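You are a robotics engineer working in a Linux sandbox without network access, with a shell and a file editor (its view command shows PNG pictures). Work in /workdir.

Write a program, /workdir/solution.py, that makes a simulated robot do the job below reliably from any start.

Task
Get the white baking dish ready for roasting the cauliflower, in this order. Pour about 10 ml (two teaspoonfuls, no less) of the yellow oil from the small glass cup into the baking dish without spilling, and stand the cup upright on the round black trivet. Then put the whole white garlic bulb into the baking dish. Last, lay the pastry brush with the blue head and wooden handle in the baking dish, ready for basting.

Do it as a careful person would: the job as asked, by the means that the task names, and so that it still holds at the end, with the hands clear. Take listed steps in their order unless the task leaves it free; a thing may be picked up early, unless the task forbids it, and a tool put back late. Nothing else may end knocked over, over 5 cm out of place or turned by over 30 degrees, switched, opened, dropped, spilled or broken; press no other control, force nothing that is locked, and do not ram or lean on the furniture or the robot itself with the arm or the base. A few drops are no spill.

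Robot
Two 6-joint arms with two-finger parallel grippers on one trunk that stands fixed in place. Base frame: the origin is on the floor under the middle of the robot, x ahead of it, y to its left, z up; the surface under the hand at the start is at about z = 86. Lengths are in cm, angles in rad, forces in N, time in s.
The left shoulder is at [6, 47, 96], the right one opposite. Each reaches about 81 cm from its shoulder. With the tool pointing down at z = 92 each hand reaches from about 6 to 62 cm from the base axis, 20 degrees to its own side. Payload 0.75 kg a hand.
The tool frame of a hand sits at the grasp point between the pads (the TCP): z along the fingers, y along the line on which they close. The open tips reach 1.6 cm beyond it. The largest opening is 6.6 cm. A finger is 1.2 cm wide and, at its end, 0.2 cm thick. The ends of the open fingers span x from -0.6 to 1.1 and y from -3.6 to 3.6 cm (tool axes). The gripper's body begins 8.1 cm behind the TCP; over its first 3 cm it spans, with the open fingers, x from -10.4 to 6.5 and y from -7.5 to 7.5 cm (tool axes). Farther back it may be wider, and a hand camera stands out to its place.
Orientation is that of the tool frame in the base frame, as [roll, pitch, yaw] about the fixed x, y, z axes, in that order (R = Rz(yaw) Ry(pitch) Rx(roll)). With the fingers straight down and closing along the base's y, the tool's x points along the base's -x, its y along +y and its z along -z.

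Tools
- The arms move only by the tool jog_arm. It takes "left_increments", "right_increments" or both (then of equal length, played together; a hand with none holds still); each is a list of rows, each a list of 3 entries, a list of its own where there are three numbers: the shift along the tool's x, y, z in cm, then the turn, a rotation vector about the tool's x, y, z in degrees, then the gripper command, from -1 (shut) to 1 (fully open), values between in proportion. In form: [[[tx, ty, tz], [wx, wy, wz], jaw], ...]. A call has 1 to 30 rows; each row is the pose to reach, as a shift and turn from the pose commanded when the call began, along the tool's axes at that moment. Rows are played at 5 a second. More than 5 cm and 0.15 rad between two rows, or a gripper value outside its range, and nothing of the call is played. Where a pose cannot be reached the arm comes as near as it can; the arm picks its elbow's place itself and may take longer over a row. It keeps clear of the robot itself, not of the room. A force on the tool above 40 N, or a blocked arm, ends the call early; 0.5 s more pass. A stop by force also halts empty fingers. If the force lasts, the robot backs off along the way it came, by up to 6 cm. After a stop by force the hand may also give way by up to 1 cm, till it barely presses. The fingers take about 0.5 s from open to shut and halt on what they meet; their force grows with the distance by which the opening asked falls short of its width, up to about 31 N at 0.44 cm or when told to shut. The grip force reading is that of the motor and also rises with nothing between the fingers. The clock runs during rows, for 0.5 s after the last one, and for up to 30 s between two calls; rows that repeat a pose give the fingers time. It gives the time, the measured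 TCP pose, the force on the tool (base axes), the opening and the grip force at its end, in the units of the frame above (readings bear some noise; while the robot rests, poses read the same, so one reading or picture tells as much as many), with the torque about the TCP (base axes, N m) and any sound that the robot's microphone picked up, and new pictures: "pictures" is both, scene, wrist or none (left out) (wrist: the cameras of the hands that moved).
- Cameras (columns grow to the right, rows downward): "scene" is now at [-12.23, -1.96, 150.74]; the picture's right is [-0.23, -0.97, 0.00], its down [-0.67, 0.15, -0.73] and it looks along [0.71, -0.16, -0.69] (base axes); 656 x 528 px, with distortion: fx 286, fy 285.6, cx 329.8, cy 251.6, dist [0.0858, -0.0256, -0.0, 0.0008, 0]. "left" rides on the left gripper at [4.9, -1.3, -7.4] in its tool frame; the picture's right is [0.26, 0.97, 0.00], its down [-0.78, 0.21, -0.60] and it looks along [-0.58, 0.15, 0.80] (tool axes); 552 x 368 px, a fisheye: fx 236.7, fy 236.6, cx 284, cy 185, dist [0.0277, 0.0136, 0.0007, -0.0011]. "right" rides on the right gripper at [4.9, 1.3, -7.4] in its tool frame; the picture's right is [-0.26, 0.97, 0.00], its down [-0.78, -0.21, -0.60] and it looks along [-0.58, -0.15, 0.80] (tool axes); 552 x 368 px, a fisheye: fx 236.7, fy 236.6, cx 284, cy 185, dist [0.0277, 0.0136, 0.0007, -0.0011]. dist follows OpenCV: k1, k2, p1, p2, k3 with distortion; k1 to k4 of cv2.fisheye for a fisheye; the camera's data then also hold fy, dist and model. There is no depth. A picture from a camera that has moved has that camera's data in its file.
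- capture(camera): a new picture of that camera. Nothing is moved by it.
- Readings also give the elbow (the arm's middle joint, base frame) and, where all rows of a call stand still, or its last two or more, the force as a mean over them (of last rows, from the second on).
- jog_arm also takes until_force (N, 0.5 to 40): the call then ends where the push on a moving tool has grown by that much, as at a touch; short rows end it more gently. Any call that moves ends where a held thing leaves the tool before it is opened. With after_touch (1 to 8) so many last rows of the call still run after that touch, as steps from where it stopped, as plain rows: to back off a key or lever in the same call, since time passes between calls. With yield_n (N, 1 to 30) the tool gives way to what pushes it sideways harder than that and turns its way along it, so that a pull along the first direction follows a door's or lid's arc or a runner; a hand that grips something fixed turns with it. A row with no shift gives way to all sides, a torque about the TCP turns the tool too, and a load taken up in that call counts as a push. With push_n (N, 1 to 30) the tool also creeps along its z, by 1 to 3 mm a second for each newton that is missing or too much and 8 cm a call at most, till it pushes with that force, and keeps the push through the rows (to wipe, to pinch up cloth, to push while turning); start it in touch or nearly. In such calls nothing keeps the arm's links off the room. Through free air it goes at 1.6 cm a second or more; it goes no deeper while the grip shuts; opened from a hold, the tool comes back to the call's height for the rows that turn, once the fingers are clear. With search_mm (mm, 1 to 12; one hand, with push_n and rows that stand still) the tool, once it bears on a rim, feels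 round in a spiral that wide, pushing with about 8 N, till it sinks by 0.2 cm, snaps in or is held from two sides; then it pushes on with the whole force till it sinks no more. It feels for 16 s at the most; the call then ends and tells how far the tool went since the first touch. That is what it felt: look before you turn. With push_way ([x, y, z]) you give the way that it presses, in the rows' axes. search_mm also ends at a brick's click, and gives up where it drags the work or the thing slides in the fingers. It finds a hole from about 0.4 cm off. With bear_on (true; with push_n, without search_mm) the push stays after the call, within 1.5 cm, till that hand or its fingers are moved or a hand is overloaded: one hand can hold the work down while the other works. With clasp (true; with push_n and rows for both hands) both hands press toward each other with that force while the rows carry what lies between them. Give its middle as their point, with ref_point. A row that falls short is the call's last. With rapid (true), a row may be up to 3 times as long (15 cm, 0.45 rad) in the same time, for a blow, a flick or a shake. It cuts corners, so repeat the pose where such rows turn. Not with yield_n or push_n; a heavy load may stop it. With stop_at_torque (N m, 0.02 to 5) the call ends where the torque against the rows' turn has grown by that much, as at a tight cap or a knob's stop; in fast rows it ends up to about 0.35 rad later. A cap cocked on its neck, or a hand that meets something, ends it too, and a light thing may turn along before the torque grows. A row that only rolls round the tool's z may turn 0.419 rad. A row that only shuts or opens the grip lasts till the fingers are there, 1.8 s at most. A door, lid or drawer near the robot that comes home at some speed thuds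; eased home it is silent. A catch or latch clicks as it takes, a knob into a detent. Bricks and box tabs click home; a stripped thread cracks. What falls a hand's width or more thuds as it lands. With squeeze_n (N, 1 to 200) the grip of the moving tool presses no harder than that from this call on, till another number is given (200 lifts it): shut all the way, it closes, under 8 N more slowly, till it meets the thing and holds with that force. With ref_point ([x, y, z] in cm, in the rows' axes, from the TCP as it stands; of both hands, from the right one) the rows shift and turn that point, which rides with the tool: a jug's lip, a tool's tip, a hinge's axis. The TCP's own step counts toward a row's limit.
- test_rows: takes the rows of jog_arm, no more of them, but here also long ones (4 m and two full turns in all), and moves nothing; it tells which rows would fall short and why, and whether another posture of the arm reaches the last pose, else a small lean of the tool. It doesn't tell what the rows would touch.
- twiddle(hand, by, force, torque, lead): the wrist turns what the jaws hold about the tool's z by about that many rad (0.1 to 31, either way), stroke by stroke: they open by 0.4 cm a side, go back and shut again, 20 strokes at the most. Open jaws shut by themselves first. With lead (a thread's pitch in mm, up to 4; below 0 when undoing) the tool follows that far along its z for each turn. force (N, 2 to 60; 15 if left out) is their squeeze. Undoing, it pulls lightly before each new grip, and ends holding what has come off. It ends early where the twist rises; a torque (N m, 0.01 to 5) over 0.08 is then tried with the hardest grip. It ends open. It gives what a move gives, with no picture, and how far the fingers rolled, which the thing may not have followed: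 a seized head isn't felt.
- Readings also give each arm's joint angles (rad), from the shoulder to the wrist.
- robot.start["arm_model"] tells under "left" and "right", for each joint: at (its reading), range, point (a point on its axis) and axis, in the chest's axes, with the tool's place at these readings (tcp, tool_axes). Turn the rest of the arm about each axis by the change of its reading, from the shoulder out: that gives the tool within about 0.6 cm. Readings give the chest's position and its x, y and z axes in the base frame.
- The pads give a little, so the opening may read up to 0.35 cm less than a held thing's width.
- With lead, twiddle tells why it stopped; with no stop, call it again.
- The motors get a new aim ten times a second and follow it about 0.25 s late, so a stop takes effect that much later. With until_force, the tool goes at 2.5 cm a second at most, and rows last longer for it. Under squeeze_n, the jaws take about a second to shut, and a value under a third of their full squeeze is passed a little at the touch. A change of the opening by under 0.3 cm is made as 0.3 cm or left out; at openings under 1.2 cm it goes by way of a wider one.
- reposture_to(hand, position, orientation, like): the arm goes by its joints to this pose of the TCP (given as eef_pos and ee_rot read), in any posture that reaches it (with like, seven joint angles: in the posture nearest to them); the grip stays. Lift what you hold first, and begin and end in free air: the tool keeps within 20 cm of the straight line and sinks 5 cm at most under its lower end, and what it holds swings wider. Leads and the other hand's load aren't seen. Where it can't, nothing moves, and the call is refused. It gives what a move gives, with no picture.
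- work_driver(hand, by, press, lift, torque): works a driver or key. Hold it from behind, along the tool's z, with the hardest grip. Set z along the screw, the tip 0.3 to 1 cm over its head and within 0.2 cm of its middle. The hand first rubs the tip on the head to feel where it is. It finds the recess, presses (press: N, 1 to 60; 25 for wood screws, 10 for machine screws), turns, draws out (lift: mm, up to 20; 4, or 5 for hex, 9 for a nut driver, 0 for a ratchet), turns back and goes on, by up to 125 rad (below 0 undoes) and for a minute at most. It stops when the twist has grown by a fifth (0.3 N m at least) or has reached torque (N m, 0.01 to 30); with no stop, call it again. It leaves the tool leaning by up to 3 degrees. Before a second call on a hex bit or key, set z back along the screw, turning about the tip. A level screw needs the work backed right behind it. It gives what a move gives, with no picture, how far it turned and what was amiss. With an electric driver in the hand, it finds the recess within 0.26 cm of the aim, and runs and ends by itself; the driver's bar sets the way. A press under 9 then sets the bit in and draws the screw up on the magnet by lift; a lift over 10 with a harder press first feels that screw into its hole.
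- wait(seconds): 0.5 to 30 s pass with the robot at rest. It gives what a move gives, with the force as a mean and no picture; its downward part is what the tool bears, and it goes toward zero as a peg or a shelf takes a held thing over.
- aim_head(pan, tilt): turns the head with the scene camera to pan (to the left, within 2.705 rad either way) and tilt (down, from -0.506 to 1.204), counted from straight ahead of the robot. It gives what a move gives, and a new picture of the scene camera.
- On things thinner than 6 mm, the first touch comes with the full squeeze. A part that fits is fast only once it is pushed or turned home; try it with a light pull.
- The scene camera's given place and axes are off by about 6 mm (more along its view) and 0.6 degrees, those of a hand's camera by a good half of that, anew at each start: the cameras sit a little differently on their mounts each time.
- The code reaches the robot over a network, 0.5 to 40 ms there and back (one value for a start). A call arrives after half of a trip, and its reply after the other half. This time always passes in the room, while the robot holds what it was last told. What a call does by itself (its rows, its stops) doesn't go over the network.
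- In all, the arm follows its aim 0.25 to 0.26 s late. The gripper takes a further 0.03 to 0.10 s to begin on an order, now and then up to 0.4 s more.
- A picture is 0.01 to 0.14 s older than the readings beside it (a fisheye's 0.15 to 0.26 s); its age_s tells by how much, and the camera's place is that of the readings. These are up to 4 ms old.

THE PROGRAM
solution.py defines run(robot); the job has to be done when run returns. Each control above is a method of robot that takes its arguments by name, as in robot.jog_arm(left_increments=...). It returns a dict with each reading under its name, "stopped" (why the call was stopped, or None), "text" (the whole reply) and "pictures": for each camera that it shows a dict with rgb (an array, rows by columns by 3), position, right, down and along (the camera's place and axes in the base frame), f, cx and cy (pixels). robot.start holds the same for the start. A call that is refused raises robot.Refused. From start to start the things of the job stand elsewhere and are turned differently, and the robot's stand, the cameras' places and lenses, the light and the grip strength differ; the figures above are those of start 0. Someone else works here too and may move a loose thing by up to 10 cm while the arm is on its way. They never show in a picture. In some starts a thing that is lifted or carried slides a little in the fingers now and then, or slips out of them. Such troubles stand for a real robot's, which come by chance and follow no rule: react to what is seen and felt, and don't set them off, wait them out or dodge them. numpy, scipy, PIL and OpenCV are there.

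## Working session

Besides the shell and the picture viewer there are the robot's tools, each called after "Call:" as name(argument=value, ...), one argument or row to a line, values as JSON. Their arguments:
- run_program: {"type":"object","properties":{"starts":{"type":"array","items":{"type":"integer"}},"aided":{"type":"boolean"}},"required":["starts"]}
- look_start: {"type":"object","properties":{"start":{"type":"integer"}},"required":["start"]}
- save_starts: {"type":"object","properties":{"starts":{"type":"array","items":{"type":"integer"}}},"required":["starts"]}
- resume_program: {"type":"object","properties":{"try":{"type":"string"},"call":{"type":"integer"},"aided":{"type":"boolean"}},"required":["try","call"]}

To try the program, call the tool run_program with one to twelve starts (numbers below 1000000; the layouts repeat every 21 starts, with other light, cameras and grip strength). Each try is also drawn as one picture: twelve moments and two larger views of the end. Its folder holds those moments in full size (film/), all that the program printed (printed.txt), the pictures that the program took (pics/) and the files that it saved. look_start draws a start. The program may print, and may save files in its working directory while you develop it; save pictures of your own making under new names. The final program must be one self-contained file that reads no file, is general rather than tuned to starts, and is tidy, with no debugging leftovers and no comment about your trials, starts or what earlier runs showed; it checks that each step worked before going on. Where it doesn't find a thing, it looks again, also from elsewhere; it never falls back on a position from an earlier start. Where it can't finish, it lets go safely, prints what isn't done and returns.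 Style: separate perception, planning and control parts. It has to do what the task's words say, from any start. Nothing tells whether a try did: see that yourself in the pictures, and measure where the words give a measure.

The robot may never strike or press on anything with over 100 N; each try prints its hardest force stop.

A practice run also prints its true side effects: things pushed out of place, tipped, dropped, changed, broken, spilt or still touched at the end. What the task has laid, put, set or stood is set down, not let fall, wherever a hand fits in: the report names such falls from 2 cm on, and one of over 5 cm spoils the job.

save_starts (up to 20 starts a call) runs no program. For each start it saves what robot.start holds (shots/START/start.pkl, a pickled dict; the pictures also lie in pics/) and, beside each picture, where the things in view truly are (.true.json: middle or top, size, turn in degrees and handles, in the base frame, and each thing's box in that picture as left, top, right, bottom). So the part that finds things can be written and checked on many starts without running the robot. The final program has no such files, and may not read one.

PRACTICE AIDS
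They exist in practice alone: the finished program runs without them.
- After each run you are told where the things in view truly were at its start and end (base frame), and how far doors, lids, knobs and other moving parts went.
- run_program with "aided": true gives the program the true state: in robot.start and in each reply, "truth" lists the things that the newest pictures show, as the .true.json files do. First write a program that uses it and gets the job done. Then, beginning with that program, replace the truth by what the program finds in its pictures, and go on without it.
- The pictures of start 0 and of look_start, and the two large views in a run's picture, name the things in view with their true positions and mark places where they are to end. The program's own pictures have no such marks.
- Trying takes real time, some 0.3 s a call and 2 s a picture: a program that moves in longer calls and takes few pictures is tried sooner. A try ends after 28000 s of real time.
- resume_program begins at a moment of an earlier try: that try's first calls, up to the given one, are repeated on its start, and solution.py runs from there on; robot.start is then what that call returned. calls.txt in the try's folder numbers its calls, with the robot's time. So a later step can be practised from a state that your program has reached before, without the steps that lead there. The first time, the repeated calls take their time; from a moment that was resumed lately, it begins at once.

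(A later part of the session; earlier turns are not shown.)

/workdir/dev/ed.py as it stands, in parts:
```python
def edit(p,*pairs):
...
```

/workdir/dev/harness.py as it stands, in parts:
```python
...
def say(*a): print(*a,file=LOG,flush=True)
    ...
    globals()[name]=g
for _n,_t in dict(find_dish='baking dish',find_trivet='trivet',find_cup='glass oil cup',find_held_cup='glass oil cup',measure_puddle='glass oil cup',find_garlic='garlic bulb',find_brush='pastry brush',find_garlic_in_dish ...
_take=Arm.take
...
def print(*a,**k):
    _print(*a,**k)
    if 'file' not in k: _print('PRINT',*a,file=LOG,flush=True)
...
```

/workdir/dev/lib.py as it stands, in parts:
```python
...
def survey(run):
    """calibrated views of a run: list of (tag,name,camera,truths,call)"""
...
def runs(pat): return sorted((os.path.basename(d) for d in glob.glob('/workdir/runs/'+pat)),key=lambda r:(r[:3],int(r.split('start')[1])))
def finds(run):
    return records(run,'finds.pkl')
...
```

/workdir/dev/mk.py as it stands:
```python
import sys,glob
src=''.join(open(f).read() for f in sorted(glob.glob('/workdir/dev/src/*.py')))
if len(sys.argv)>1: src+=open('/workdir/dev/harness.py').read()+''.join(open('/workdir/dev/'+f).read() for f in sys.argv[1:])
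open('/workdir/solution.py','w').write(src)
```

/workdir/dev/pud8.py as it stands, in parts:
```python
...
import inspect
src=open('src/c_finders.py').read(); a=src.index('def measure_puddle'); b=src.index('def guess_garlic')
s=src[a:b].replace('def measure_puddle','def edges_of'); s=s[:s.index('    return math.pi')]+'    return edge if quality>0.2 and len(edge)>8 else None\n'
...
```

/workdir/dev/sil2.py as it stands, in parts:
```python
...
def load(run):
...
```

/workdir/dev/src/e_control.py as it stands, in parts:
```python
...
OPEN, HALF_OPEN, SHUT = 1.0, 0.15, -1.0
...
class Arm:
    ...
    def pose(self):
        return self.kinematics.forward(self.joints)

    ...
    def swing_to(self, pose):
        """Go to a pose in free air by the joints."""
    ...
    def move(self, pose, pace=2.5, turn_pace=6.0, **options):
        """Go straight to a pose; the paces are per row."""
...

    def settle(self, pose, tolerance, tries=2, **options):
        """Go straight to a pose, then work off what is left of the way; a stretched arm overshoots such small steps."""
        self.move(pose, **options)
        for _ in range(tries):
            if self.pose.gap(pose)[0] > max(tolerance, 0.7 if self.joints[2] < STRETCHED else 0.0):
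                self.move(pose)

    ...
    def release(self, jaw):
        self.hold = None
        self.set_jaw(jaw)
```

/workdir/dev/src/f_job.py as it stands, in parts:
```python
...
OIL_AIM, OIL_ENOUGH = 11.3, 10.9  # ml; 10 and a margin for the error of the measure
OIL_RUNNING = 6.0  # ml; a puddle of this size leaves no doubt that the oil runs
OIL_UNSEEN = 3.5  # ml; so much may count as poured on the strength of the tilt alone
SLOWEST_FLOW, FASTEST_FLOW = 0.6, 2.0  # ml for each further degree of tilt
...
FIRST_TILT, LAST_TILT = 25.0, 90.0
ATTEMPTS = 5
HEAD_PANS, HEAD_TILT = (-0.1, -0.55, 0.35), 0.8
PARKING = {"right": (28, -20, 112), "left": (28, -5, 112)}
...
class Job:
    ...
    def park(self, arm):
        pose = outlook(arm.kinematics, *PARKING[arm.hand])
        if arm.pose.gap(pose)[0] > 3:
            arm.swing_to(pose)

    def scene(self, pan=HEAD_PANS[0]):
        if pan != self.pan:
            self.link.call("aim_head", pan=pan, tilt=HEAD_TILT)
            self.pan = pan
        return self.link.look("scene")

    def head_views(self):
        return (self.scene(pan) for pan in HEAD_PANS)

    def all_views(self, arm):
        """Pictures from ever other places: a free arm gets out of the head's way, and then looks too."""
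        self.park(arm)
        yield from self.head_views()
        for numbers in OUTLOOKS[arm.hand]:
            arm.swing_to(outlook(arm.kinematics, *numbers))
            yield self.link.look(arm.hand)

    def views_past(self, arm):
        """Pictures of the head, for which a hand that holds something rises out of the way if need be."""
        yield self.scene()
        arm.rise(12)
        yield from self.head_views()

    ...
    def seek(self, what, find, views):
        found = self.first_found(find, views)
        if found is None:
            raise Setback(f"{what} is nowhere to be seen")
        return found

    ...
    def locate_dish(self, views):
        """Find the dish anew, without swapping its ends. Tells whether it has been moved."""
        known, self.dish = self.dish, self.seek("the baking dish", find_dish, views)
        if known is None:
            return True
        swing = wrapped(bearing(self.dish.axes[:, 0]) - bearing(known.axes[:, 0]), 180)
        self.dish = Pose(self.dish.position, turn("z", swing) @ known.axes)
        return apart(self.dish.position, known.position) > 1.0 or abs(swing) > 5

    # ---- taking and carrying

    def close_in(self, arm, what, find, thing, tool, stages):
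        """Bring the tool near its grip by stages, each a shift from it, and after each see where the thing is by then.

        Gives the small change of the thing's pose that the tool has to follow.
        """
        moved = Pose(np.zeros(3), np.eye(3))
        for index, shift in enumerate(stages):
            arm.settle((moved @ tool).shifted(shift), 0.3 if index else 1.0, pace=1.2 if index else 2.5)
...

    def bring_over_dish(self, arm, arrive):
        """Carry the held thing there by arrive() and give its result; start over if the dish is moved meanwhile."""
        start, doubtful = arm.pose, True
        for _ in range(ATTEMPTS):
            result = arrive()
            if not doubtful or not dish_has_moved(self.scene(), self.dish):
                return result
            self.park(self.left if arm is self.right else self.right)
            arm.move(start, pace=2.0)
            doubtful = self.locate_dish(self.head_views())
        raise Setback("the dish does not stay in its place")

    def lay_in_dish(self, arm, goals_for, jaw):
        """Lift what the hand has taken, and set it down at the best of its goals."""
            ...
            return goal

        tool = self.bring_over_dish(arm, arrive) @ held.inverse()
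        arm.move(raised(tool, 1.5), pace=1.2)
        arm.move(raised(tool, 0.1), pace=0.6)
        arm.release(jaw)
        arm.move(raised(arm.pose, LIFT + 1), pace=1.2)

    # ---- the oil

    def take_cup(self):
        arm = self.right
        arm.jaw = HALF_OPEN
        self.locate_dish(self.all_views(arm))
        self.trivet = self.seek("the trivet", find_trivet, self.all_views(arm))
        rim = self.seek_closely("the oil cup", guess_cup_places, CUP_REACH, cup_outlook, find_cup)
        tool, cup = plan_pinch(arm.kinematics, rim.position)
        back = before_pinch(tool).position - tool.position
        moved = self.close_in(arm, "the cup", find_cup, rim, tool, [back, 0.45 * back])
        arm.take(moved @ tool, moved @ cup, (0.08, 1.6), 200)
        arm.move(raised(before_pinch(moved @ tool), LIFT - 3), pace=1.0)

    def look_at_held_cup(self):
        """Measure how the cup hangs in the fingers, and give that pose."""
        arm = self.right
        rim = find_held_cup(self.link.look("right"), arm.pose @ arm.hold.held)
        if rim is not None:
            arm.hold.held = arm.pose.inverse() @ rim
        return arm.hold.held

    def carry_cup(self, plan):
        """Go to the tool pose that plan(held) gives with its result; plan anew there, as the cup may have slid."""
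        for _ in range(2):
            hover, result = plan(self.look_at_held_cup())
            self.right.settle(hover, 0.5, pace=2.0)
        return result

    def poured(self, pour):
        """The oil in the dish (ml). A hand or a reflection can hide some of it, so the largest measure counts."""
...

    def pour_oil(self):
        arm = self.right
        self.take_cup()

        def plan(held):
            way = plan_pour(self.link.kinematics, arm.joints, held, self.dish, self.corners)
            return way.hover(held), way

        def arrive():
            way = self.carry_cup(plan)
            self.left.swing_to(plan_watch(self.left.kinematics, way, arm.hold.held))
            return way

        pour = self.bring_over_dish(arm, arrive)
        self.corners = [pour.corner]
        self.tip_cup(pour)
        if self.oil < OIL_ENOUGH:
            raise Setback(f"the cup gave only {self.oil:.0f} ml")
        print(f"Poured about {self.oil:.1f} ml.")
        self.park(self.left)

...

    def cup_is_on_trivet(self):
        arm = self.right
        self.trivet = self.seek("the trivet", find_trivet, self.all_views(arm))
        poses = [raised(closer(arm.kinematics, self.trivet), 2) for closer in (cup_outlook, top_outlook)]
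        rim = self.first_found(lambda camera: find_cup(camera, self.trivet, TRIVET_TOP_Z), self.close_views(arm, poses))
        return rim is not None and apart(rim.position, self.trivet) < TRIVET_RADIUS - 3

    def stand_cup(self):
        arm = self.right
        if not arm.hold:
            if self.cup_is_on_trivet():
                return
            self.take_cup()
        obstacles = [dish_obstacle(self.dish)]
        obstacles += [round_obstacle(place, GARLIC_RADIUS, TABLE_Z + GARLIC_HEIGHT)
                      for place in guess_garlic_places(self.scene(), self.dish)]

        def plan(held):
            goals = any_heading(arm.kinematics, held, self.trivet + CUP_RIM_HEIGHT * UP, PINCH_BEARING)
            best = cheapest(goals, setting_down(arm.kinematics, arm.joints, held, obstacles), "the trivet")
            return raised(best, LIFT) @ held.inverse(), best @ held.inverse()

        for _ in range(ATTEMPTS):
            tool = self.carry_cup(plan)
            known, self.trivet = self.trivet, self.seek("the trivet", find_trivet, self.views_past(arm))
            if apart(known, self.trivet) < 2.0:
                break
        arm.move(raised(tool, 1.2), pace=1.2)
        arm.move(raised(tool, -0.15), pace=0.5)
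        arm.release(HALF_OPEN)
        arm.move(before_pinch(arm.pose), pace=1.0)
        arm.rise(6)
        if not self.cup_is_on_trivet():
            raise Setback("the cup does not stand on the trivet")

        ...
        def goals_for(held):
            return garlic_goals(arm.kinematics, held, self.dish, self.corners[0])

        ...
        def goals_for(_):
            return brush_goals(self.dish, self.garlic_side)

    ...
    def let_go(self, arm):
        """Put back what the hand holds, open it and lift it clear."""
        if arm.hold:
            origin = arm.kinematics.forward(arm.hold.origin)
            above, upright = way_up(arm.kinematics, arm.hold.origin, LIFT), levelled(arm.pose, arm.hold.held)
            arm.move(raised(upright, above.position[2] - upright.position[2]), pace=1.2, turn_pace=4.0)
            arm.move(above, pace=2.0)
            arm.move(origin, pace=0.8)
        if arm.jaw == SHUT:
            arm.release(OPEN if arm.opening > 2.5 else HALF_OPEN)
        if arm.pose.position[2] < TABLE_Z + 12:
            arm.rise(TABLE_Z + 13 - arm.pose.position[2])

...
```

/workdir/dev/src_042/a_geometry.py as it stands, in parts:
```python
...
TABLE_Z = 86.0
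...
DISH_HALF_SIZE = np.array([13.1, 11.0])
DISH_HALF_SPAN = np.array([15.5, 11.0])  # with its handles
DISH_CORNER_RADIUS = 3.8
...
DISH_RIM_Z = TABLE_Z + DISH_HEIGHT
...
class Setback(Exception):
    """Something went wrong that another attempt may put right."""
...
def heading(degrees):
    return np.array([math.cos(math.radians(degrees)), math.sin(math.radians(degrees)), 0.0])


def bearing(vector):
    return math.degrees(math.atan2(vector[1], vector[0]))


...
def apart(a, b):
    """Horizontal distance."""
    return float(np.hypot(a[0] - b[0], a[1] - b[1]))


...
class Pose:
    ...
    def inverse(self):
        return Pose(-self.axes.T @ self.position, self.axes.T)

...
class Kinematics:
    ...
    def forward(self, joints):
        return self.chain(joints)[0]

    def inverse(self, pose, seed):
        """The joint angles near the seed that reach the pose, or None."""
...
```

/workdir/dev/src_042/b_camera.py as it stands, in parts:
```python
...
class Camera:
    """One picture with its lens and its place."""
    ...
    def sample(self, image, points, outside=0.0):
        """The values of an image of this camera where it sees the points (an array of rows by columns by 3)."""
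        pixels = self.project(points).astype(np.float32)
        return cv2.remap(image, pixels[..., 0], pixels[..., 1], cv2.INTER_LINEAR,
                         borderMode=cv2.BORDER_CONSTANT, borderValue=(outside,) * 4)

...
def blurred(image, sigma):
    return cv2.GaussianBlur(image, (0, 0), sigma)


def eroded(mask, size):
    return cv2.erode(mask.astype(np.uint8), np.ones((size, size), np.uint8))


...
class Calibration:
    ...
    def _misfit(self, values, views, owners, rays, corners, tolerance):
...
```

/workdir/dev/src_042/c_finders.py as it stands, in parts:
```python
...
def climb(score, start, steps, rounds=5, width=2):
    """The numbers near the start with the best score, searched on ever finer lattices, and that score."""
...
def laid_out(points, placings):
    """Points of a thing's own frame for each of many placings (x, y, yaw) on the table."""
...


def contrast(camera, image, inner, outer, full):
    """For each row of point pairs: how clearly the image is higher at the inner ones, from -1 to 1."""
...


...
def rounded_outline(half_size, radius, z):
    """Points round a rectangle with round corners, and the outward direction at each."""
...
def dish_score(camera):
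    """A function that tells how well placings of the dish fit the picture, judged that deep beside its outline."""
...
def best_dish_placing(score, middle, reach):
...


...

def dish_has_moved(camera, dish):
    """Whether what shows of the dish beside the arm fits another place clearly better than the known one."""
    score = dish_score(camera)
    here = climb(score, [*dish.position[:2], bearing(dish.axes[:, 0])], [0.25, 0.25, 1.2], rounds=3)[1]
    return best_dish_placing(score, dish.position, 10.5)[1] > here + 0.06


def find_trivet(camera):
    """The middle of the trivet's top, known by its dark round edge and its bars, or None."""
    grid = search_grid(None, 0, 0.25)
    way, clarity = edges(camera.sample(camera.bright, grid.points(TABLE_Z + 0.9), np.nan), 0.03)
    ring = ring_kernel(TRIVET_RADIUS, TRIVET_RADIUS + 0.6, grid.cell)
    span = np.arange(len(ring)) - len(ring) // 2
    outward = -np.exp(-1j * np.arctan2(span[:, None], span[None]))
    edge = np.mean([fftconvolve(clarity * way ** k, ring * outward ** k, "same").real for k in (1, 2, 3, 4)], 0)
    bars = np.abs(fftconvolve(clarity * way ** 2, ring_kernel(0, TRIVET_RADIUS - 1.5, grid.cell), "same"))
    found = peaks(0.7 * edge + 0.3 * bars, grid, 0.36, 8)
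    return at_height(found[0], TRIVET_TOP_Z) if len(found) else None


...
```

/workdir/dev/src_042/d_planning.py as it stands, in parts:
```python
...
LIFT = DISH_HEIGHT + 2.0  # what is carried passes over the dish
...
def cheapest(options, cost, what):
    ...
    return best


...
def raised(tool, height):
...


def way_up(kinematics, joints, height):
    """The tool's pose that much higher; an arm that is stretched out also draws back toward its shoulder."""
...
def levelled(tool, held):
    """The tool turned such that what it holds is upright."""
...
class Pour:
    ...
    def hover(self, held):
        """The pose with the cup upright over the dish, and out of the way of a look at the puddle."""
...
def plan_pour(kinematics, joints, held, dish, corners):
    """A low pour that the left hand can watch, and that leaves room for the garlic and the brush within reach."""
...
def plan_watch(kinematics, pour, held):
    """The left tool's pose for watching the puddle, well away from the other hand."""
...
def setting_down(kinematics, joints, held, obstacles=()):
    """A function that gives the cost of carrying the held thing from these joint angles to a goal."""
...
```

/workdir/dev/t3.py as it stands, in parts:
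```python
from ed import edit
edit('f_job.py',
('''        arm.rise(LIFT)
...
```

View /workdir/dev/v.png

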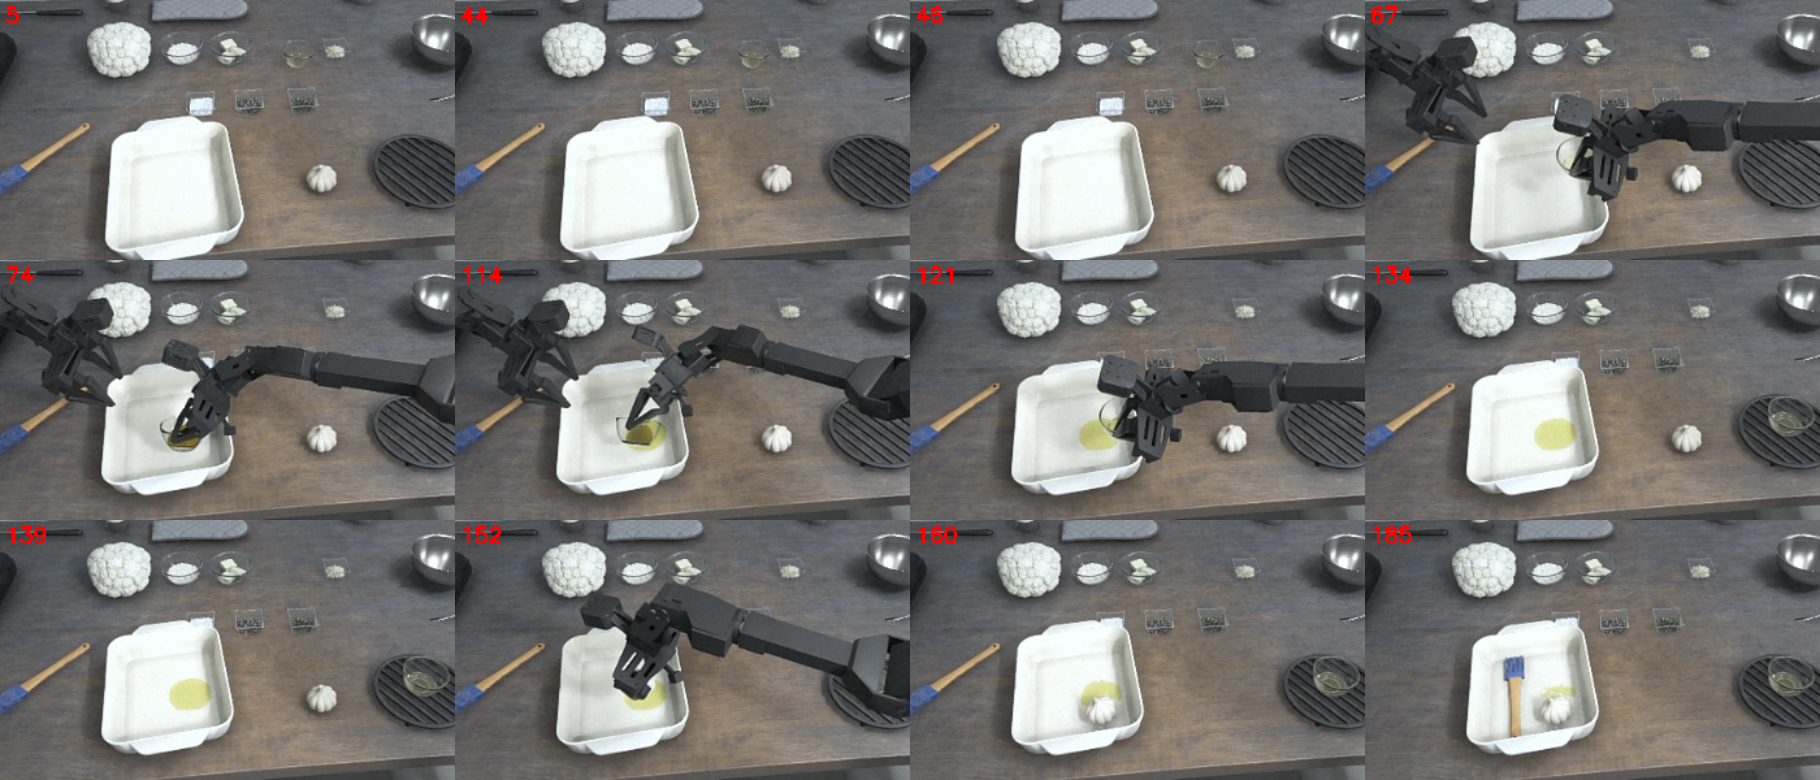

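```bash
cd /workdir; sed -n 50,66p runs/045_start777004/calls.txt | tr '\n' ';'; cat > solution.py <<'E'
def run(robot):
    robot.capture(camera='scene')
E
```

```text
50 94.0 s capture;51 96.0 s jog_arm;52 100.8 s jog_arm;53 100.8 s capture;54 101.3 s capture;55 104.0 s jog_arm;56 106.1 s jog_arm;57 109.9 s jog_arm;58 109.9 s capture;59 110.1 s capture;60 110.4 s capture;61 114.2 s jog_arm;62 114.3 s capture;63 114.5 s capture;64 114.7 s capture;65 118.6 s jog_arm;66 118.7 s capture;
```

Call:
resume_program(
  try="045_start777004",
  call=62,
)

```text
start 777004: the program ran to its end; ended at 114 s after 1 calls; force stops 0; side effects: oil cup is still touched; picture: runs/049_start777004/film.png
truly, at the start (base frame, cm): glass oil cup middle [74.1, -18.3, 88.2], turned 173.0 degrees; baking dish middle [35.5, 10.4, 88.7], turned -174.0 degrees; trivet middle [36.5, -36.1, 86.9], turned 33.0 degrees; garlic bulb middle [35.8, -16.8, 88.6], turned -123.0 degrees; pastry brush middle [47.6, 36.7, 86.6], turned 139.0 degrees; seasoning dish middle [58.2, -16.8, 87.2], turned -91.0 degrees; salt dish middle [59.0, 6.0, 87.2], turned -91.0 degrees; pepper dish middle [58.8, -4.8, 87.2], turned -90.0 degrees
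truly, at the end (base frame, cm): glass oil cup middle [35.8, 8.9, 91.2], turned -158.0 degrees; baking dish middle [40.4, 11.8, 88.7], turned -174.0 degrees; trivet middle [36.5, -36.1, 86.9], turned 33.0 degrees; garlic bulb middle [35.8, -16.8, 88.6], turned -123.0 degrees; pastry brush middle [47.6, 36.7, 86.6], turned 139.0 degrees; salt dish middle [59.0, 6.0, 87.2], turned -91.0 degrees; seasoning dish middle [58.2, -16.8, 87.2], turned -91.0 degrees; cauliflower middle [77.6, 25.5, 91.2], turned -90.0 degrees; parmesan bowl middle [79.0, 10.7, 88.2], turned -90.0 degrees; butter bowl middle [78.0, -1.9, 88.1], turned -90.0 degrees; butter pat middle [78.2, -3.5, 87.6]
truly, parts that move: hot plate dial turns from 0 (shut) to -240 (open) degrees: -0 at the start, -0 to -0 on the way, -0 at the end
```

```bash
cd /workdir/dev; python mk.py; nproc; free -g | head -2; cat > mv1.py <<'E'
from lib import *
from multiprocessing import Pool
def one(run):
    S={v[4]:v for v in survey(run)}; out=[]; dish=None; k=0
    F=finds(run); steps=[f[1] for f in F if f[0]=='measure_puddle' and S[f[1]][1]=='scene']
    for f in F:
        if f[0]=='find_dish' and f[5] is not None: dish=Pose(*f[5])
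        if f[0]=='dish_has_moved' or (f[0]=='measure_puddle' and f[1] in (steps[0],steps[-1])):
            tag,name,c,T,n=S[f[1]]; c.rgb=c.rgb.astype(np.uint8)
            out.append((run,n,'pour' if f[0]=='measure_puddle' else tag.split('/')[0],c.__dict__,(dish.position,dish.axes)))
    for o in out:
        for key in ('pose','reported'):
            if isinstance(o[3][key],Pose): o[3][key]=(o[3][key].position,o[3][key].axes)
    return out
if __name__=='__main__':
    with Pool(2) as p: A=sum(p.map(one,runs('036_*')+runs('037_*')+runs('038_*')+runs('039_*')+runs('042_*')+runs('043_*')),[])
    pickle.dump(A,open('mv.pkl','wb')); import collections; print(collections.Counter(a[2] for a in A))
E
python mv1.py
```

```text
2
               total        used        free      shared  buff/cache   available
Mem:               3           0           3           0           0           3
Counter({'pour': 142, 'pour_oil': 71, 'put_garlic': 71, 'lay_brush': 70})
```

```bash
cd /workdir; cat > solution.py <<'E'
def run(robot):
    s=robot.start
    print({k:s[k] for k in ('time_s','right_eef_pos','right_contact_force','left_eef_pos','left_contact_force','stopped') if k in s})
    for c in ('scene','left','right'): robot.capture(camera=c)
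E
```

```text
(no output)
```

Call:
resume_program(
  try="045_start777004",
  call=55,
)

```text
start 777004: the program ran to its end; ended at 104 s after 3 calls; force stops 0; side effects: oil cup is still touched; picture: runs/050_start777004/film.png
truly, at the start (base frame, cm): glass oil cup middle [74.1, -18.3, 88.2], turned 173.0 degrees; baking dish middle [35.5, 10.4, 88.7], turned -174.0 degrees; trivet middle [36.5, -36.1, 86.9], turned 33.0 degrees; garlic bulb middle [35.8, -16.8, 88.6], turned -123.0 degrees; pastry brush middle [47.6, 36.7, 86.6], turned 139.0 degrees; seasoning dish middle [58.2, -16.8, 87.2], turned -91.0 degrees; salt dish middle [59.0, 6.0, 87.2], turned -91.0 degrees; pepper dish middle [58.8, -4.8, 87.2], turned -90.0 degrees
truly, at the end (base frame, cm): glass oil cup middle [36.1, 8.7, 94.8], turned -160.0 degrees; baking dish middle [40.4, 11.8, 88.7], turned -174.0 degrees; trivet middle [36.5, -36.1, 86.9], turned 33.0 degrees; garlic bulb middle [35.8, -16.8, 88.6], turned -123.0 degrees; pastry brush middle [47.6, 36.7, 86.6], turned 139.0 degrees; salt dish middle [59.0, 6.0, 87.2], turned -91.0 degrees; pepper dish middle [58.8, -4.8, 87.2], turned -90.0 degrees; cauliflower middle [77.6, 25.5, 91.2], turned -90.0 degrees; seasoning dish middle [58.2, -16.8, 87.2], turned -91.0 degrees; parmesan bowl middle [79.0, 10.7, 88.2], turned -90.0 degrees; butter bowl middle [78.0, -1.9, 88.1], turned -90.0 degrees; butter pat middle [78.2, -3.5, 87.6]
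truly, parts that move: hot plate dial turns from 0 (shut) to -240 (open) degrees: -0 at the start, -0 to -0 on the way, -0 at the end
{'time_s': 104.0, 'right_eef_pos': [33.28, 9.56, 98.41], 'right_contact_force': [-12.6, -18.1, -3.2], 'left_eef_pos': [41.66, 20.09, 98.39], 'left_contact_force': [0.7, 0.0, 4.5], 'stopped': None}
```

```bash
cd /workdir/dev; python mk.py; cat > mv2.py <<'E'
from lib import *
from multiprocessing import Pool
A=pickle.load(open('mv.pkl','rb'))
def cam(a):
    c=Camera.__new__(Camera); c.__dict__.update(a[3]); c.rgb=c.rgb.astype(np.float32); c.pose=Pose(*c.pose); return c
def score2(camera,dark):
    handles = np.array([[DISH_HALF_SPAN[0] * end, y, DISH_RIM_Z - 0.3] for end in (1, -1) for y in range(-4, 5)])
    parts = (rounded_outline(DISH_HALF_SIZE, DISH_CORNER_RADIUS, DISH_RIM_Z),
             rounded_outline(DISH_HALF_SIZE - 1.3, DISH_CORNER_RADIUS - 0.7, TABLE_Z + 0.7),
             (handles, np.sign(handles) * [1, 0, 0]))
    points, outward = (np.concatenate(part) for part in zip(*parts))
    whiteness = np.clip(camera.bright, 0.15, 0.55)
    wood = (np.abs(camera.bright) < 0.25).astype(np.float32)
    if dark is not None:
        hid=eroded(blurred(camera.bright,1.0)>dark[0],dark[1])==0
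        whiteness=np.where(hid,np.nan,whiteness).astype(np.float32); wood*=~hid
    def score(placings, depth=0.6):
        inner, outer = (laid_out(points + way * depth * outward, placings) for way in (-1, 1))
        return contrast(camera, whiteness, inner, outer, 0.4) - camera.sample(wood, inner).mean(1)
    return score
VARS=[None,(-0.35,5),(-0.25,7)]
def one(i):
    a=A[i]; c=cam(a); dish=Pose(*a[4]); rng=np.random.default_rng(i); out=[]
    shifts=[np.zeros(3)]+[d*heading(rng.uniform(0,360)) for d in (3,6,9.5)]
    for v in VARS:
        s=score2(c,v); best=best_dish_placing(s,dish.position,10.5)
        out.append([best[1]-climb(s,[*(dish.position+sh)[:2],bearing(dish.axes[:,0])],[0.25,0.25,1.2],rounds=3)[1] for sh in shifts]+[apart(best[0],dish.position),best[1]])
    return out
if __name__=='__main__':
    with Pool(2) as p: R=np.array(p.map(one,range(len(A))))
    np.save('mv2.npy',R); K=np.array([a[2] for a in A])
    for j,v in enumerate(VARS):
        print(v)
        for k in sorted(set(K)):
            r=R[K==k,j]; print('  ',k,'still max',np.sort(r[:,0])[-4:],'min moved',[np.sort(r[:,m])[:3] for m in (1,2,3)],'off',np.sort(r[:,4])[-3:])
E
time python mv2.py
```

```text
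None
   lay_brush still max [0.07 0.08 0.09 0.1 ] min moved [array([0.05, 0.07, 0.09]), array([0.19, 0.22, 0.23]), array([0.18, 0.2 , 0.21])] off [5.22 5.36 5.54]
   pour still max [0.   0.   0.01 0.01] min moved [array([0.07, 0.11, 0.11]), array([0.13, 0.14, 0.15]), array([0.14, 0.15, 0.26])] off [2.96 3.06 3.13]
   pour_oil still max [0.   0.   0.01 0.02] min moved [array([0.06, 0.07, 0.07]), array([0.14, 0.22, 0.23]), array([0.17, 0.28, 0.3 ])] off [1.47 2.99 3.03]
   put_garlic still max [0.   0.01 0.01 0.04] min moved [array([0.02, 0.03, 0.04]), array([0.07, 0.14, 0.18]), array([0.16, 0.19, 0.24])] off [1.28 1.36 1.68]
(-0.35, 5)
   lay_brush still max [0.12 0.12 0.13 0.14] min moved [array([0.05, 0.05, 0.05]), array([0.11, 0.15, 0.16]), array([0.07, 0.09, 0.11])] off [5.35 5.44 5.52]
   pour still max [0.01 0.01 0.01 0.02] min moved [array([0.05, 0.06, 0.07]), array([0.08, 0.09, 0.13]), array([0.11, 0.13, 0.15])] off [1.59 2.43 3.03]
   pour_oil still max [0.   0.   0.01 0.04] min moved [array([0.06, 0.07, 0.07]), array([0.11, 0.13, 0.14]), array([0.13, 0.16, 0.19])] off [1.79 2.27 2.89]
   put_garlic still max [0.01 0.02 0.03 0.03] min moved [array([0.  , 0.03, 0.05]), array([0.04, 0.13, 0.13]), array([0.1 , 0.12, 0.12])] off [1.98 3.21 3.44]
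(-0.25, 7)
   lay_brush still max [0.11 0.11 0.11 0.12] min moved [array([0.02, 0.03, 0.04]), array([0.07, 0.09, 0.1 ]), array([0.05, 0.05, 0.06])] off [5.28 5.41 6.28]
   pour still max [0.02 0.02 0.05 0.06] min moved [array([0.03, 0.05, 0.05]), array([0.06, 0.07, 0.08]), array([0.07, 0.07, 0.1 ])] off [2.89 3.2  3.76]
   pour_oil still max [0.02 0.02 0.03 0.07] min moved [array([0.04, 0.04, 0.04]), array([0.07, 0.09, 0.11]), array([0.09, 0.14, 0.14])] off [2.57 3.2  3.26]
   put_garlic still max [0.03 0.04 0.04 0.05] min moved [array([0.  , 0.02, 0.02]), array([0.04, 0.09, 0.09]), array([0.07, 0.07, 0.08])] off [2.31 2.68 3.54]
real	4m19.167s
user	7m25.180s
sys	1m1.319s
```

```bash
cd /workdir/dev; cp -r src src_045; python - <<'E'
from ed import edit
edit('c_finders.py',(("def dish_has_moved(","def find_trivet("),'''def dish_misfit(camera, dish):
    """By how much better another place than the known one fits what shows of the dish beside the arm."""
    score = dish_score(camera)
    here = climb(score, [*dish.position[:2], bearing(dish.axes[:, 0])], [0.25, 0.25, 1.2], rounds=3)[1]
    return best_dish_placing(score, dish.position, 10.5)[1] - here


'''))
edit('e_control.py',('''    def settle(self''','''    def lift_level(self, z):
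        """Take the tool straight up to that height, and turn what it holds upright on the way."""
        upright = levelled(self.pose, self.hold.held)
        self.move(raised(upright, z - upright.position[2]), pace=1.2, turn_pace=4.0)

    def settle(self'''))
edit('f_job.py',
("ATTEMPTS = 5\n","DISH_DOUBT = 0.06  # a misfit above this may mean that the dish has been moved\nATTEMPTS = 5\n"),
("    # ---- taking and carrying\n",'''    def locate_trivet(self, views):
        """Find the trivet anew. Tells whether it has been moved."""
        known, self.trivet = self.trivet, self.seek("the trivet", find_trivet, views)
        return known is None or apart(self.trivet, known) > 2.0

    # ---- taking and carrying
'''),
(("    def bring_over_dish(","    # ---- the oil"),'''    def work_in_dish(self, arm, stages):
        """Run the generator stages() and look at the dish whenever it pauses; start over if the dish has been moved."""
        start, allowed = arm.pose, DISH_DOUBT
        for _ in range(ATTEMPTS):
            misfits = (dish_misfit(self.scene(), self.dish) for _ in stages())
            alarm = next((misfit for misfit in misfits if misfit > allowed), None)
            if alarm is None:
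                return
            arm.lift_level(start.position[2])
            self.park(self.left if arm is self.right else self.right)
            arm.move(start, pace=2.0)
            if not self.locate_dish(self.head_views()):  # the hand only hid too much of it
                allowed = alarm + DISH_DOUBT
        raise Setback("the dish does not stay in its place")

    def lay_in_dish(self, arm, goals_for, jaw):
        """Lift what the hand has taken, and set it down at the best of its goals."""
        held = arm.hold.held

        def stages():
            goal = cheapest(goals_for(held), setting_down(arm.kinematics, arm.joints, held), "the dish")
            tool = goal @ held.inverse()
            arm.settle(raised(tool, LIFT), 0.5, pace=2.0)
            yield
            arm.move(raised(tool, 1.5), pace=1.2)
            yield
            arm.move(raised(tool, 0.1), pace=0.6)

        arm.move(raised(arm.pose, LIFT), pace=1.2)
        self.work_in_dish(arm, stages)
        arm.release(jaw)
        arm.move(raised(arm.pose, LIFT + 1), pace=1.2)

'''),
('''        self.trivet = self.seek("the trivet", find_trivet, self.all_views(arm))
        rim = self.seek_closely''','''        self.locate_trivet(self.all_views(arm))
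        rim = self.seek_closely'''),
(("    def pour_oil(","    def cup_is_on_trivet("),'''    def tip_further(self, pour, held):
        """Tip the cup by a step that cannot give much more than what is missing, and see how much has come."""
        step = np.clip((OIL_AIM - self.oil) / FASTEST_FLOW, 0.9, 3.0)
        self.tilt += step
        self.corners = [pour.corner]
        self.right.move(pour.tool(held, self.tilt), turn_pace=2.0, hold=12)
        self.oil_seen = max(self.oil_seen, self.poured(pour))
        at_least = self.oil + step * SLOWEST_FLOW if self.oil > OIL_RUNNING else 0.0
        self.oil = np.clip(at_least, self.oil_seen, self.oil_seen + OIL_UNSEEN)

    def pouring_stages(self):
        """Lower the cup into the dish, tip it on till there is enough oil, and raise it again."""
        arm = self.right

        def plan(held):
            way = plan_pour(self.link.kinematics, arm.joints, held, self.dish, self.corners)
            return way.hover(held), way

        pour = self.carry_cup(plan)
        self.left.swing_to(plan_watch(self.left.kinematics, pour, arm.hold.held))
        yield
        held = self.look_at_held_cup()
        over_rim = pour.tool(held, FIRST_TILT - 8, DISH_RIM_Z + 0.8)
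        arm.move(over_rim, turn_pace=4.0)
        yield
        arm.move(pour.tool(held, FIRST_TILT), pace=1.0)
        while self.oil < OIL_ENOUGH and self.tilt < LAST_TILT:
            yield
            self.tip_further(pour, held)
        arm.move(pour.tool(held, FIRST_TILT), turn_pace=4.0)
        arm.move(over_rim, pace=1.0)
        arm.move(pour.hover(held), turn_pace=4.0)

    def pour_oil(self):
        self.take_cup()
        self.work_in_dish(self.right, self.pouring_stages)
        if self.oil < OIL_ENOUGH:
            raise Setback(f"the cup gave only {self.oil:.0f} ml")
        print(f"Poured about {self.oil:.1f} ml.")
        self.park(self.left)

'''),
('''        self.trivet = self.seek("the trivet", find_trivet, self.all_views(arm))
        poses =''','''        self.locate_trivet(self.all_views(arm))
        poses ='''),
(("        for _ in range(ATTEMPTS):\n            tool = self.carry_cup(plan)","        arm.move(raised(tool, 1.2), pace=1.2)\n        arm.move(raised(tool, -0.15)"),'''        for _ in range(ATTEMPTS):
            tool = self.carry_cup(plan)
            if not self.locate_trivet(self.views_past(arm)):
                arm.move(raised(tool, 1.2), pace=1.2)
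                if not self.locate_trivet(self.views_past(arm)):
                    break
                arm.lift_level(tool.position[2] + LIFT)
        else:
            raise Setback("the trivet does not stay in its place")
'''),
(("            origin = arm.kinematics.forward(arm.hold.origin)","        if arm.jaw == SHUT:"),'''            above = way_up(arm.kinematics, arm.hold.origin, LIFT)
            arm.lift_level(above.position[2])
            arm.move(above, pace=2.0)
            arm.move(arm.kinematics.forward(arm.hold.origin), pace=0.8)
'''))
E
sed -i "s/dish_has_moved='baking dish'/dish_misfit='baking dish'/" harness.py; grep -n "def stand_cup" -A36 src/f_job.py; cat x_f0.py x_f1.py; awk 'length>120' src/*.py
```

```text
261:    def stand_cup(self):
262-        arm = self.right
263-        if not arm.hold:
264-            if self.cup_is_on_trivet():
265-                return
266-            self.take_cup()
267-        obstacles = [dish_obstacle(self.dish)]
268-        obstacles += [round_obstacle(place, GARLIC_RADIUS, TABLE_Z + GARLIC_HEIGHT)
269-                      for place in guess_garlic_places(self.scene(), self.dish)]
270-
271-        def plan(held):
272-            goals = any_heading(arm.kinematics, held, self.trivet + CUP_RIM_HEIGHT * UP, PINCH_BEARING)
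273-            best = cheapest(goals, setting_down(arm.kinematics, arm.joints, held, obstacles), "the trivet")
274-            return raised(best, LIFT) @ held.inverse(), best @ held.inverse()
275-
276-        for _ in range(ATTEMPTS):
277-            tool = self.carry_cup(plan)
278-            if not self.locate_trivet(self.views_past(arm)):
279-                arm.move(raised(tool, 1.2), pace=1.2)
280-                if not self.locate_trivet(self.views_past(arm)):
281-                    break
282-                arm.lift_level(tool.position[2] + LIFT)
283-        else:
284-            raise Setback("the trivet does not stay in its place")
285-        arm.move(raised(tool, 1.2), pace=1.2)
286-        arm.move(raised(tool, -0.15), pace=0.5)
287-        arm.release(HALF_OPEN)
288-        arm.move(before_pinch(arm.pose), pace=1.0)
289-        arm.rise(6)
290-        if not self.cup_is_on_trivet():
291-            raise Setback("the cup does not stand on the trivet")
292-
293-    # ---- the garlic and the brush
294-
295-    def garlic_is_in_dish(self):
296-        self.locate_dish(self.all_views(self.right))
297-        place = self.first_found(lambda camera: find_garlic_in_dish(camera, self.dish), self.head_views())
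POUR_FIRST=False
POUR_FIRST=True
```

```bash
cd /workdir/dev; cat > x_alarm.py <<'E'

_init=Job.__init__
def init(s,r):
    global JOB; JOB=s; _init(s,r)
Job.__init__=init
DONE=set(); CALLS={}; _misfit=dish_misfit
def dish_misfit(camera,dish):
    v=_misfit(camera,dish); phase='brush' if JOB.brush_lifted else 'garlic' if JOB.garlic_lifted else 'pour'
    CALLS[phase]=CALLS.get(phase,0)+1
    if CALLS[phase]==2: say('FORCED',phase); return 0.3
    if phase=='pour' and JOB.oil>4 and 'mid' not in DONE: DONE.add('mid'); say('FORCED mid',JOB.oil,JOB.tilt); return 0.5
    return v
_lt=Job.locate_trivet
def lt(s,views):
    r=_lt(s,views)
    if s.right.hold and s.right.pose.position[2]<TABLE_Z+9 and 'tr' not in DONE: DONE.add('tr'); say('FORCED trivet'); return True
    return r
Job.locate_trivet=lt
E
python mk.py x_alarm.py
```

```text
(no output)
```

Call:
run_program(
  starts=[77,64,67,74],
  aided=true,
)

```text
start 77: the program ran to its end; ended at 382 s after 230 calls; force stops 0; side effects: none; picture: runs/051_start77/film.png
truly, at the start (base frame, cm): glass oil cup middle [79.3, -28.6, 88.2], turned 170.0 degrees; baking dish middle [43.0, -6.0, 88.7], turned -90.0 degrees; trivet middle [55.8, -42.8, 86.9], turned 82.0 degrees; garlic bulb middle [34.0, -36.9, 88.6], turned -95.0 degrees; pastry brush middle [37.1, 20.7, 86.6], turned -38.0 degrees; seasoning dish middle [63.2, -26.8, 87.2], turned -91.0 degrees; pepper dish middle [63.8, -14.8, 87.2], turned -90.0 degrees; salt dish middle [64.0, -4.0, 87.2], turned -91.0 degrees
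truly, at the end (base frame, cm): glass oil cup middle [56.4, -43.0, 90.0], turned 159.0 degrees; baking dish middle [43.0, -6.0, 88.7], turned -90.0 degrees; trivet middle [55.8, -42.8, 86.9], turned 82.0 degrees; garlic bulb middle [46.6, -11.7, 89.2], turned -74.0 degrees; pastry brush middle [38.8, -6.3, 87.2], turned 92.0 degrees; hot plate dial middle [64.4, 50.5, 89.2], turned to -0.0 degrees (shut 0.0, open -240.0); teaspoon middle [62.5, -63.0, 86.7], turned -86.0 degrees
truly, parts that move: hot plate dial turns from 0 (shut) to -240 (open) degrees: -0 at the start, -0 to -0 on the way, -0 at the end
Poured about 10.9 ml.
Setback: the brush is no longer where it was.
Done.

start 64: the program ran to its end; ended at 380 s after 232 calls; force stops 0; side effects: none; picture: runs/051_start64/film.png
truly, at the start (base frame, cm): glass oil cup middle [75.5, -28.5, 88.2], turned 64.0 degrees; baking dish middle [38.0, -6.0, 88.7], turned -90.0 degrees; trivet middle [54.5, -41.7, 86.9], turned 79.0 degrees; garlic bulb middle [38.2, -35.6, 88.6], turned -128.0 degrees; pastry brush middle [40.0, 20.0, 86.6], turned -10.0 degrees; seasoning dish middle [58.2, -26.8, 87.2], turned -91.0 degrees; pepper dish middle [58.8, -14.8, 87.2], turned -90.0 degrees; salt dish middle [59.0, -4.0, 87.2], turned -91.0 degrees
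truly, at the end (base frame, cm): glass oil cup middle [54.2, -40.8, 90.0], turned 70.0 degrees; baking dish middle [38.0, -6.0, 88.7], turned -90.0 degrees; trivet middle [54.5, -41.7, 86.9], turned 79.0 degrees; garlic bulb middle [40.9, -11.9, 89.2], turned -103.0 degrees; pastry brush middle [33.6, -6.6, 87.2], turned 90.0 degrees; hot plate dial middle [59.4, 50.5, 89.2], turned to -0.0 degrees (shut 0.0, open -240.0); teaspoon middle [57.5, -63.0, 86.7], turned -86.0 degrees; steel pot middle [73.5, 53.5, 99.9], turned -90.0 degrees
truly, parts that move: hot plate dial turns from 0 (shut) to -240 (open) degrees: -0 at the start, -0 to -0 on the way, -0 at the end
Poured about 11.6 ml.
Setback: the brush is no longer where it was.
Done.

start 67: the program ran to its end; ended at 402 s after 249 calls; force stops 0; side effects: none; picture: runs/051_start67/film.png
truly, at the start (base frame, cm): glass oil cup middle [74.1, -18.3, 88.2], turned 172.0 degrees; baking dish middle [35.5, 10.4, 88.7], turned -174.0 degrees; trivet middle [36.5, -36.1, 86.9], turned 33.0 degrees; garlic bulb middle [35.8, -16.8, 88.6], turned -123.0 degrees; pastry brush middle [47.6, 36.7, 86.6], turned 139.0 degrees; salt dish middle [59.0, 6.0, 87.2], turned -91.0 degrees; teaspoon middle [57.5, -53.0, 86.7], turned -86.0 degrees; pepper dish middle [58.8, -4.8, 87.2], turned -90.0 degrees
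truly, at the end (base frame, cm): glass oil cup middle [36.9, -36.3, 90.0], turned 125.0 degrees; baking dish middle [35.5, 10.4, 88.7], turned -174.0 degrees; trivet middle [36.5, -36.1, 86.9], turned 33.0 degrees; garlic bulb middle [30.4, 6.5, 89.2], turned -105.0 degrees; pastry brush middle [35.7, 14.7, 87.2], turned 7.0 degrees; hot plate dial middle [59.4, 60.5, 89.2], turned to -0.0 degrees (shut 0.0, open -240.0); teaspoon middle [57.5, -53.0, 86.7], turned -86.0 degrees; whisk middle [68.0, -66.5, 88.3], turned 2.0 degrees; steel pot middle [73.5, 63.5, 99.9], turned -90.0 degrees
truly, parts that move: hot plate dial turns from 0 (shut) to -240 (open) degrees: -0 at the start, -0 to -0 on the way, -0 at the end
Poured about 11.7 ml.
Done.

start 74: the program ran to its end; ended at 386 s after 224 calls; force stops 0; side effects: none; picture: runs/051_start74/film.png
truly, at the start (base frame, cm): glass oil cup middle [68.4, -10.6, 88.2], turned -23.0 degrees; baking dish middle [40.8, 11.9, 88.7], turned -89.0 degrees; trivet middle [38.9, -30.5, 86.9], turned -87.0 degrees; garlic bulb middle [30.7, -11.4, 88.6], turned 26.0 degrees; pastry brush middle [36.7, 36.1, 86.6], turned 2.0 degrees; salt dish middle [59.0, 11.0, 87.2], turned -91.0 degrees; pepper dish middle [58.8, 0.2, 87.2], turned -90.0 degrees; teaspoon middle [57.5, -48.0, 86.7], turned -86.0 degrees
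truly, at the end (base frame, cm): glass oil cup middle [38.9, -30.0, 90.0], turned -16.0 degrees; baking dish middle [40.8, 11.9, 88.7], turned -89.0 degrees; trivet middle [38.9, -30.5, 86.9], turned -87.0 degrees; garlic bulb middle [37.6, 6.3, 89.2], turned 27.0 degrees; pastry brush middle [45.3, 11.3, 87.2], turned 92.0 degrees; teaspoon middle [57.5, -48.0, 86.7], turned -86.0 degrees; hot plate dial middle [59.4, 65.5, 89.2], turned to -0.0 degrees (shut 0.0, open -240.0); whisk middle [68.0, -61.5, 88.3], turned 2.0 degrees
truly, parts that move: hot plate dial turns from 0 (shut) to -240 (open) degrees: -0 at the start, -0 to -0 on the way, -0 at the end
Poured about 11.2 ml.
Done.
```

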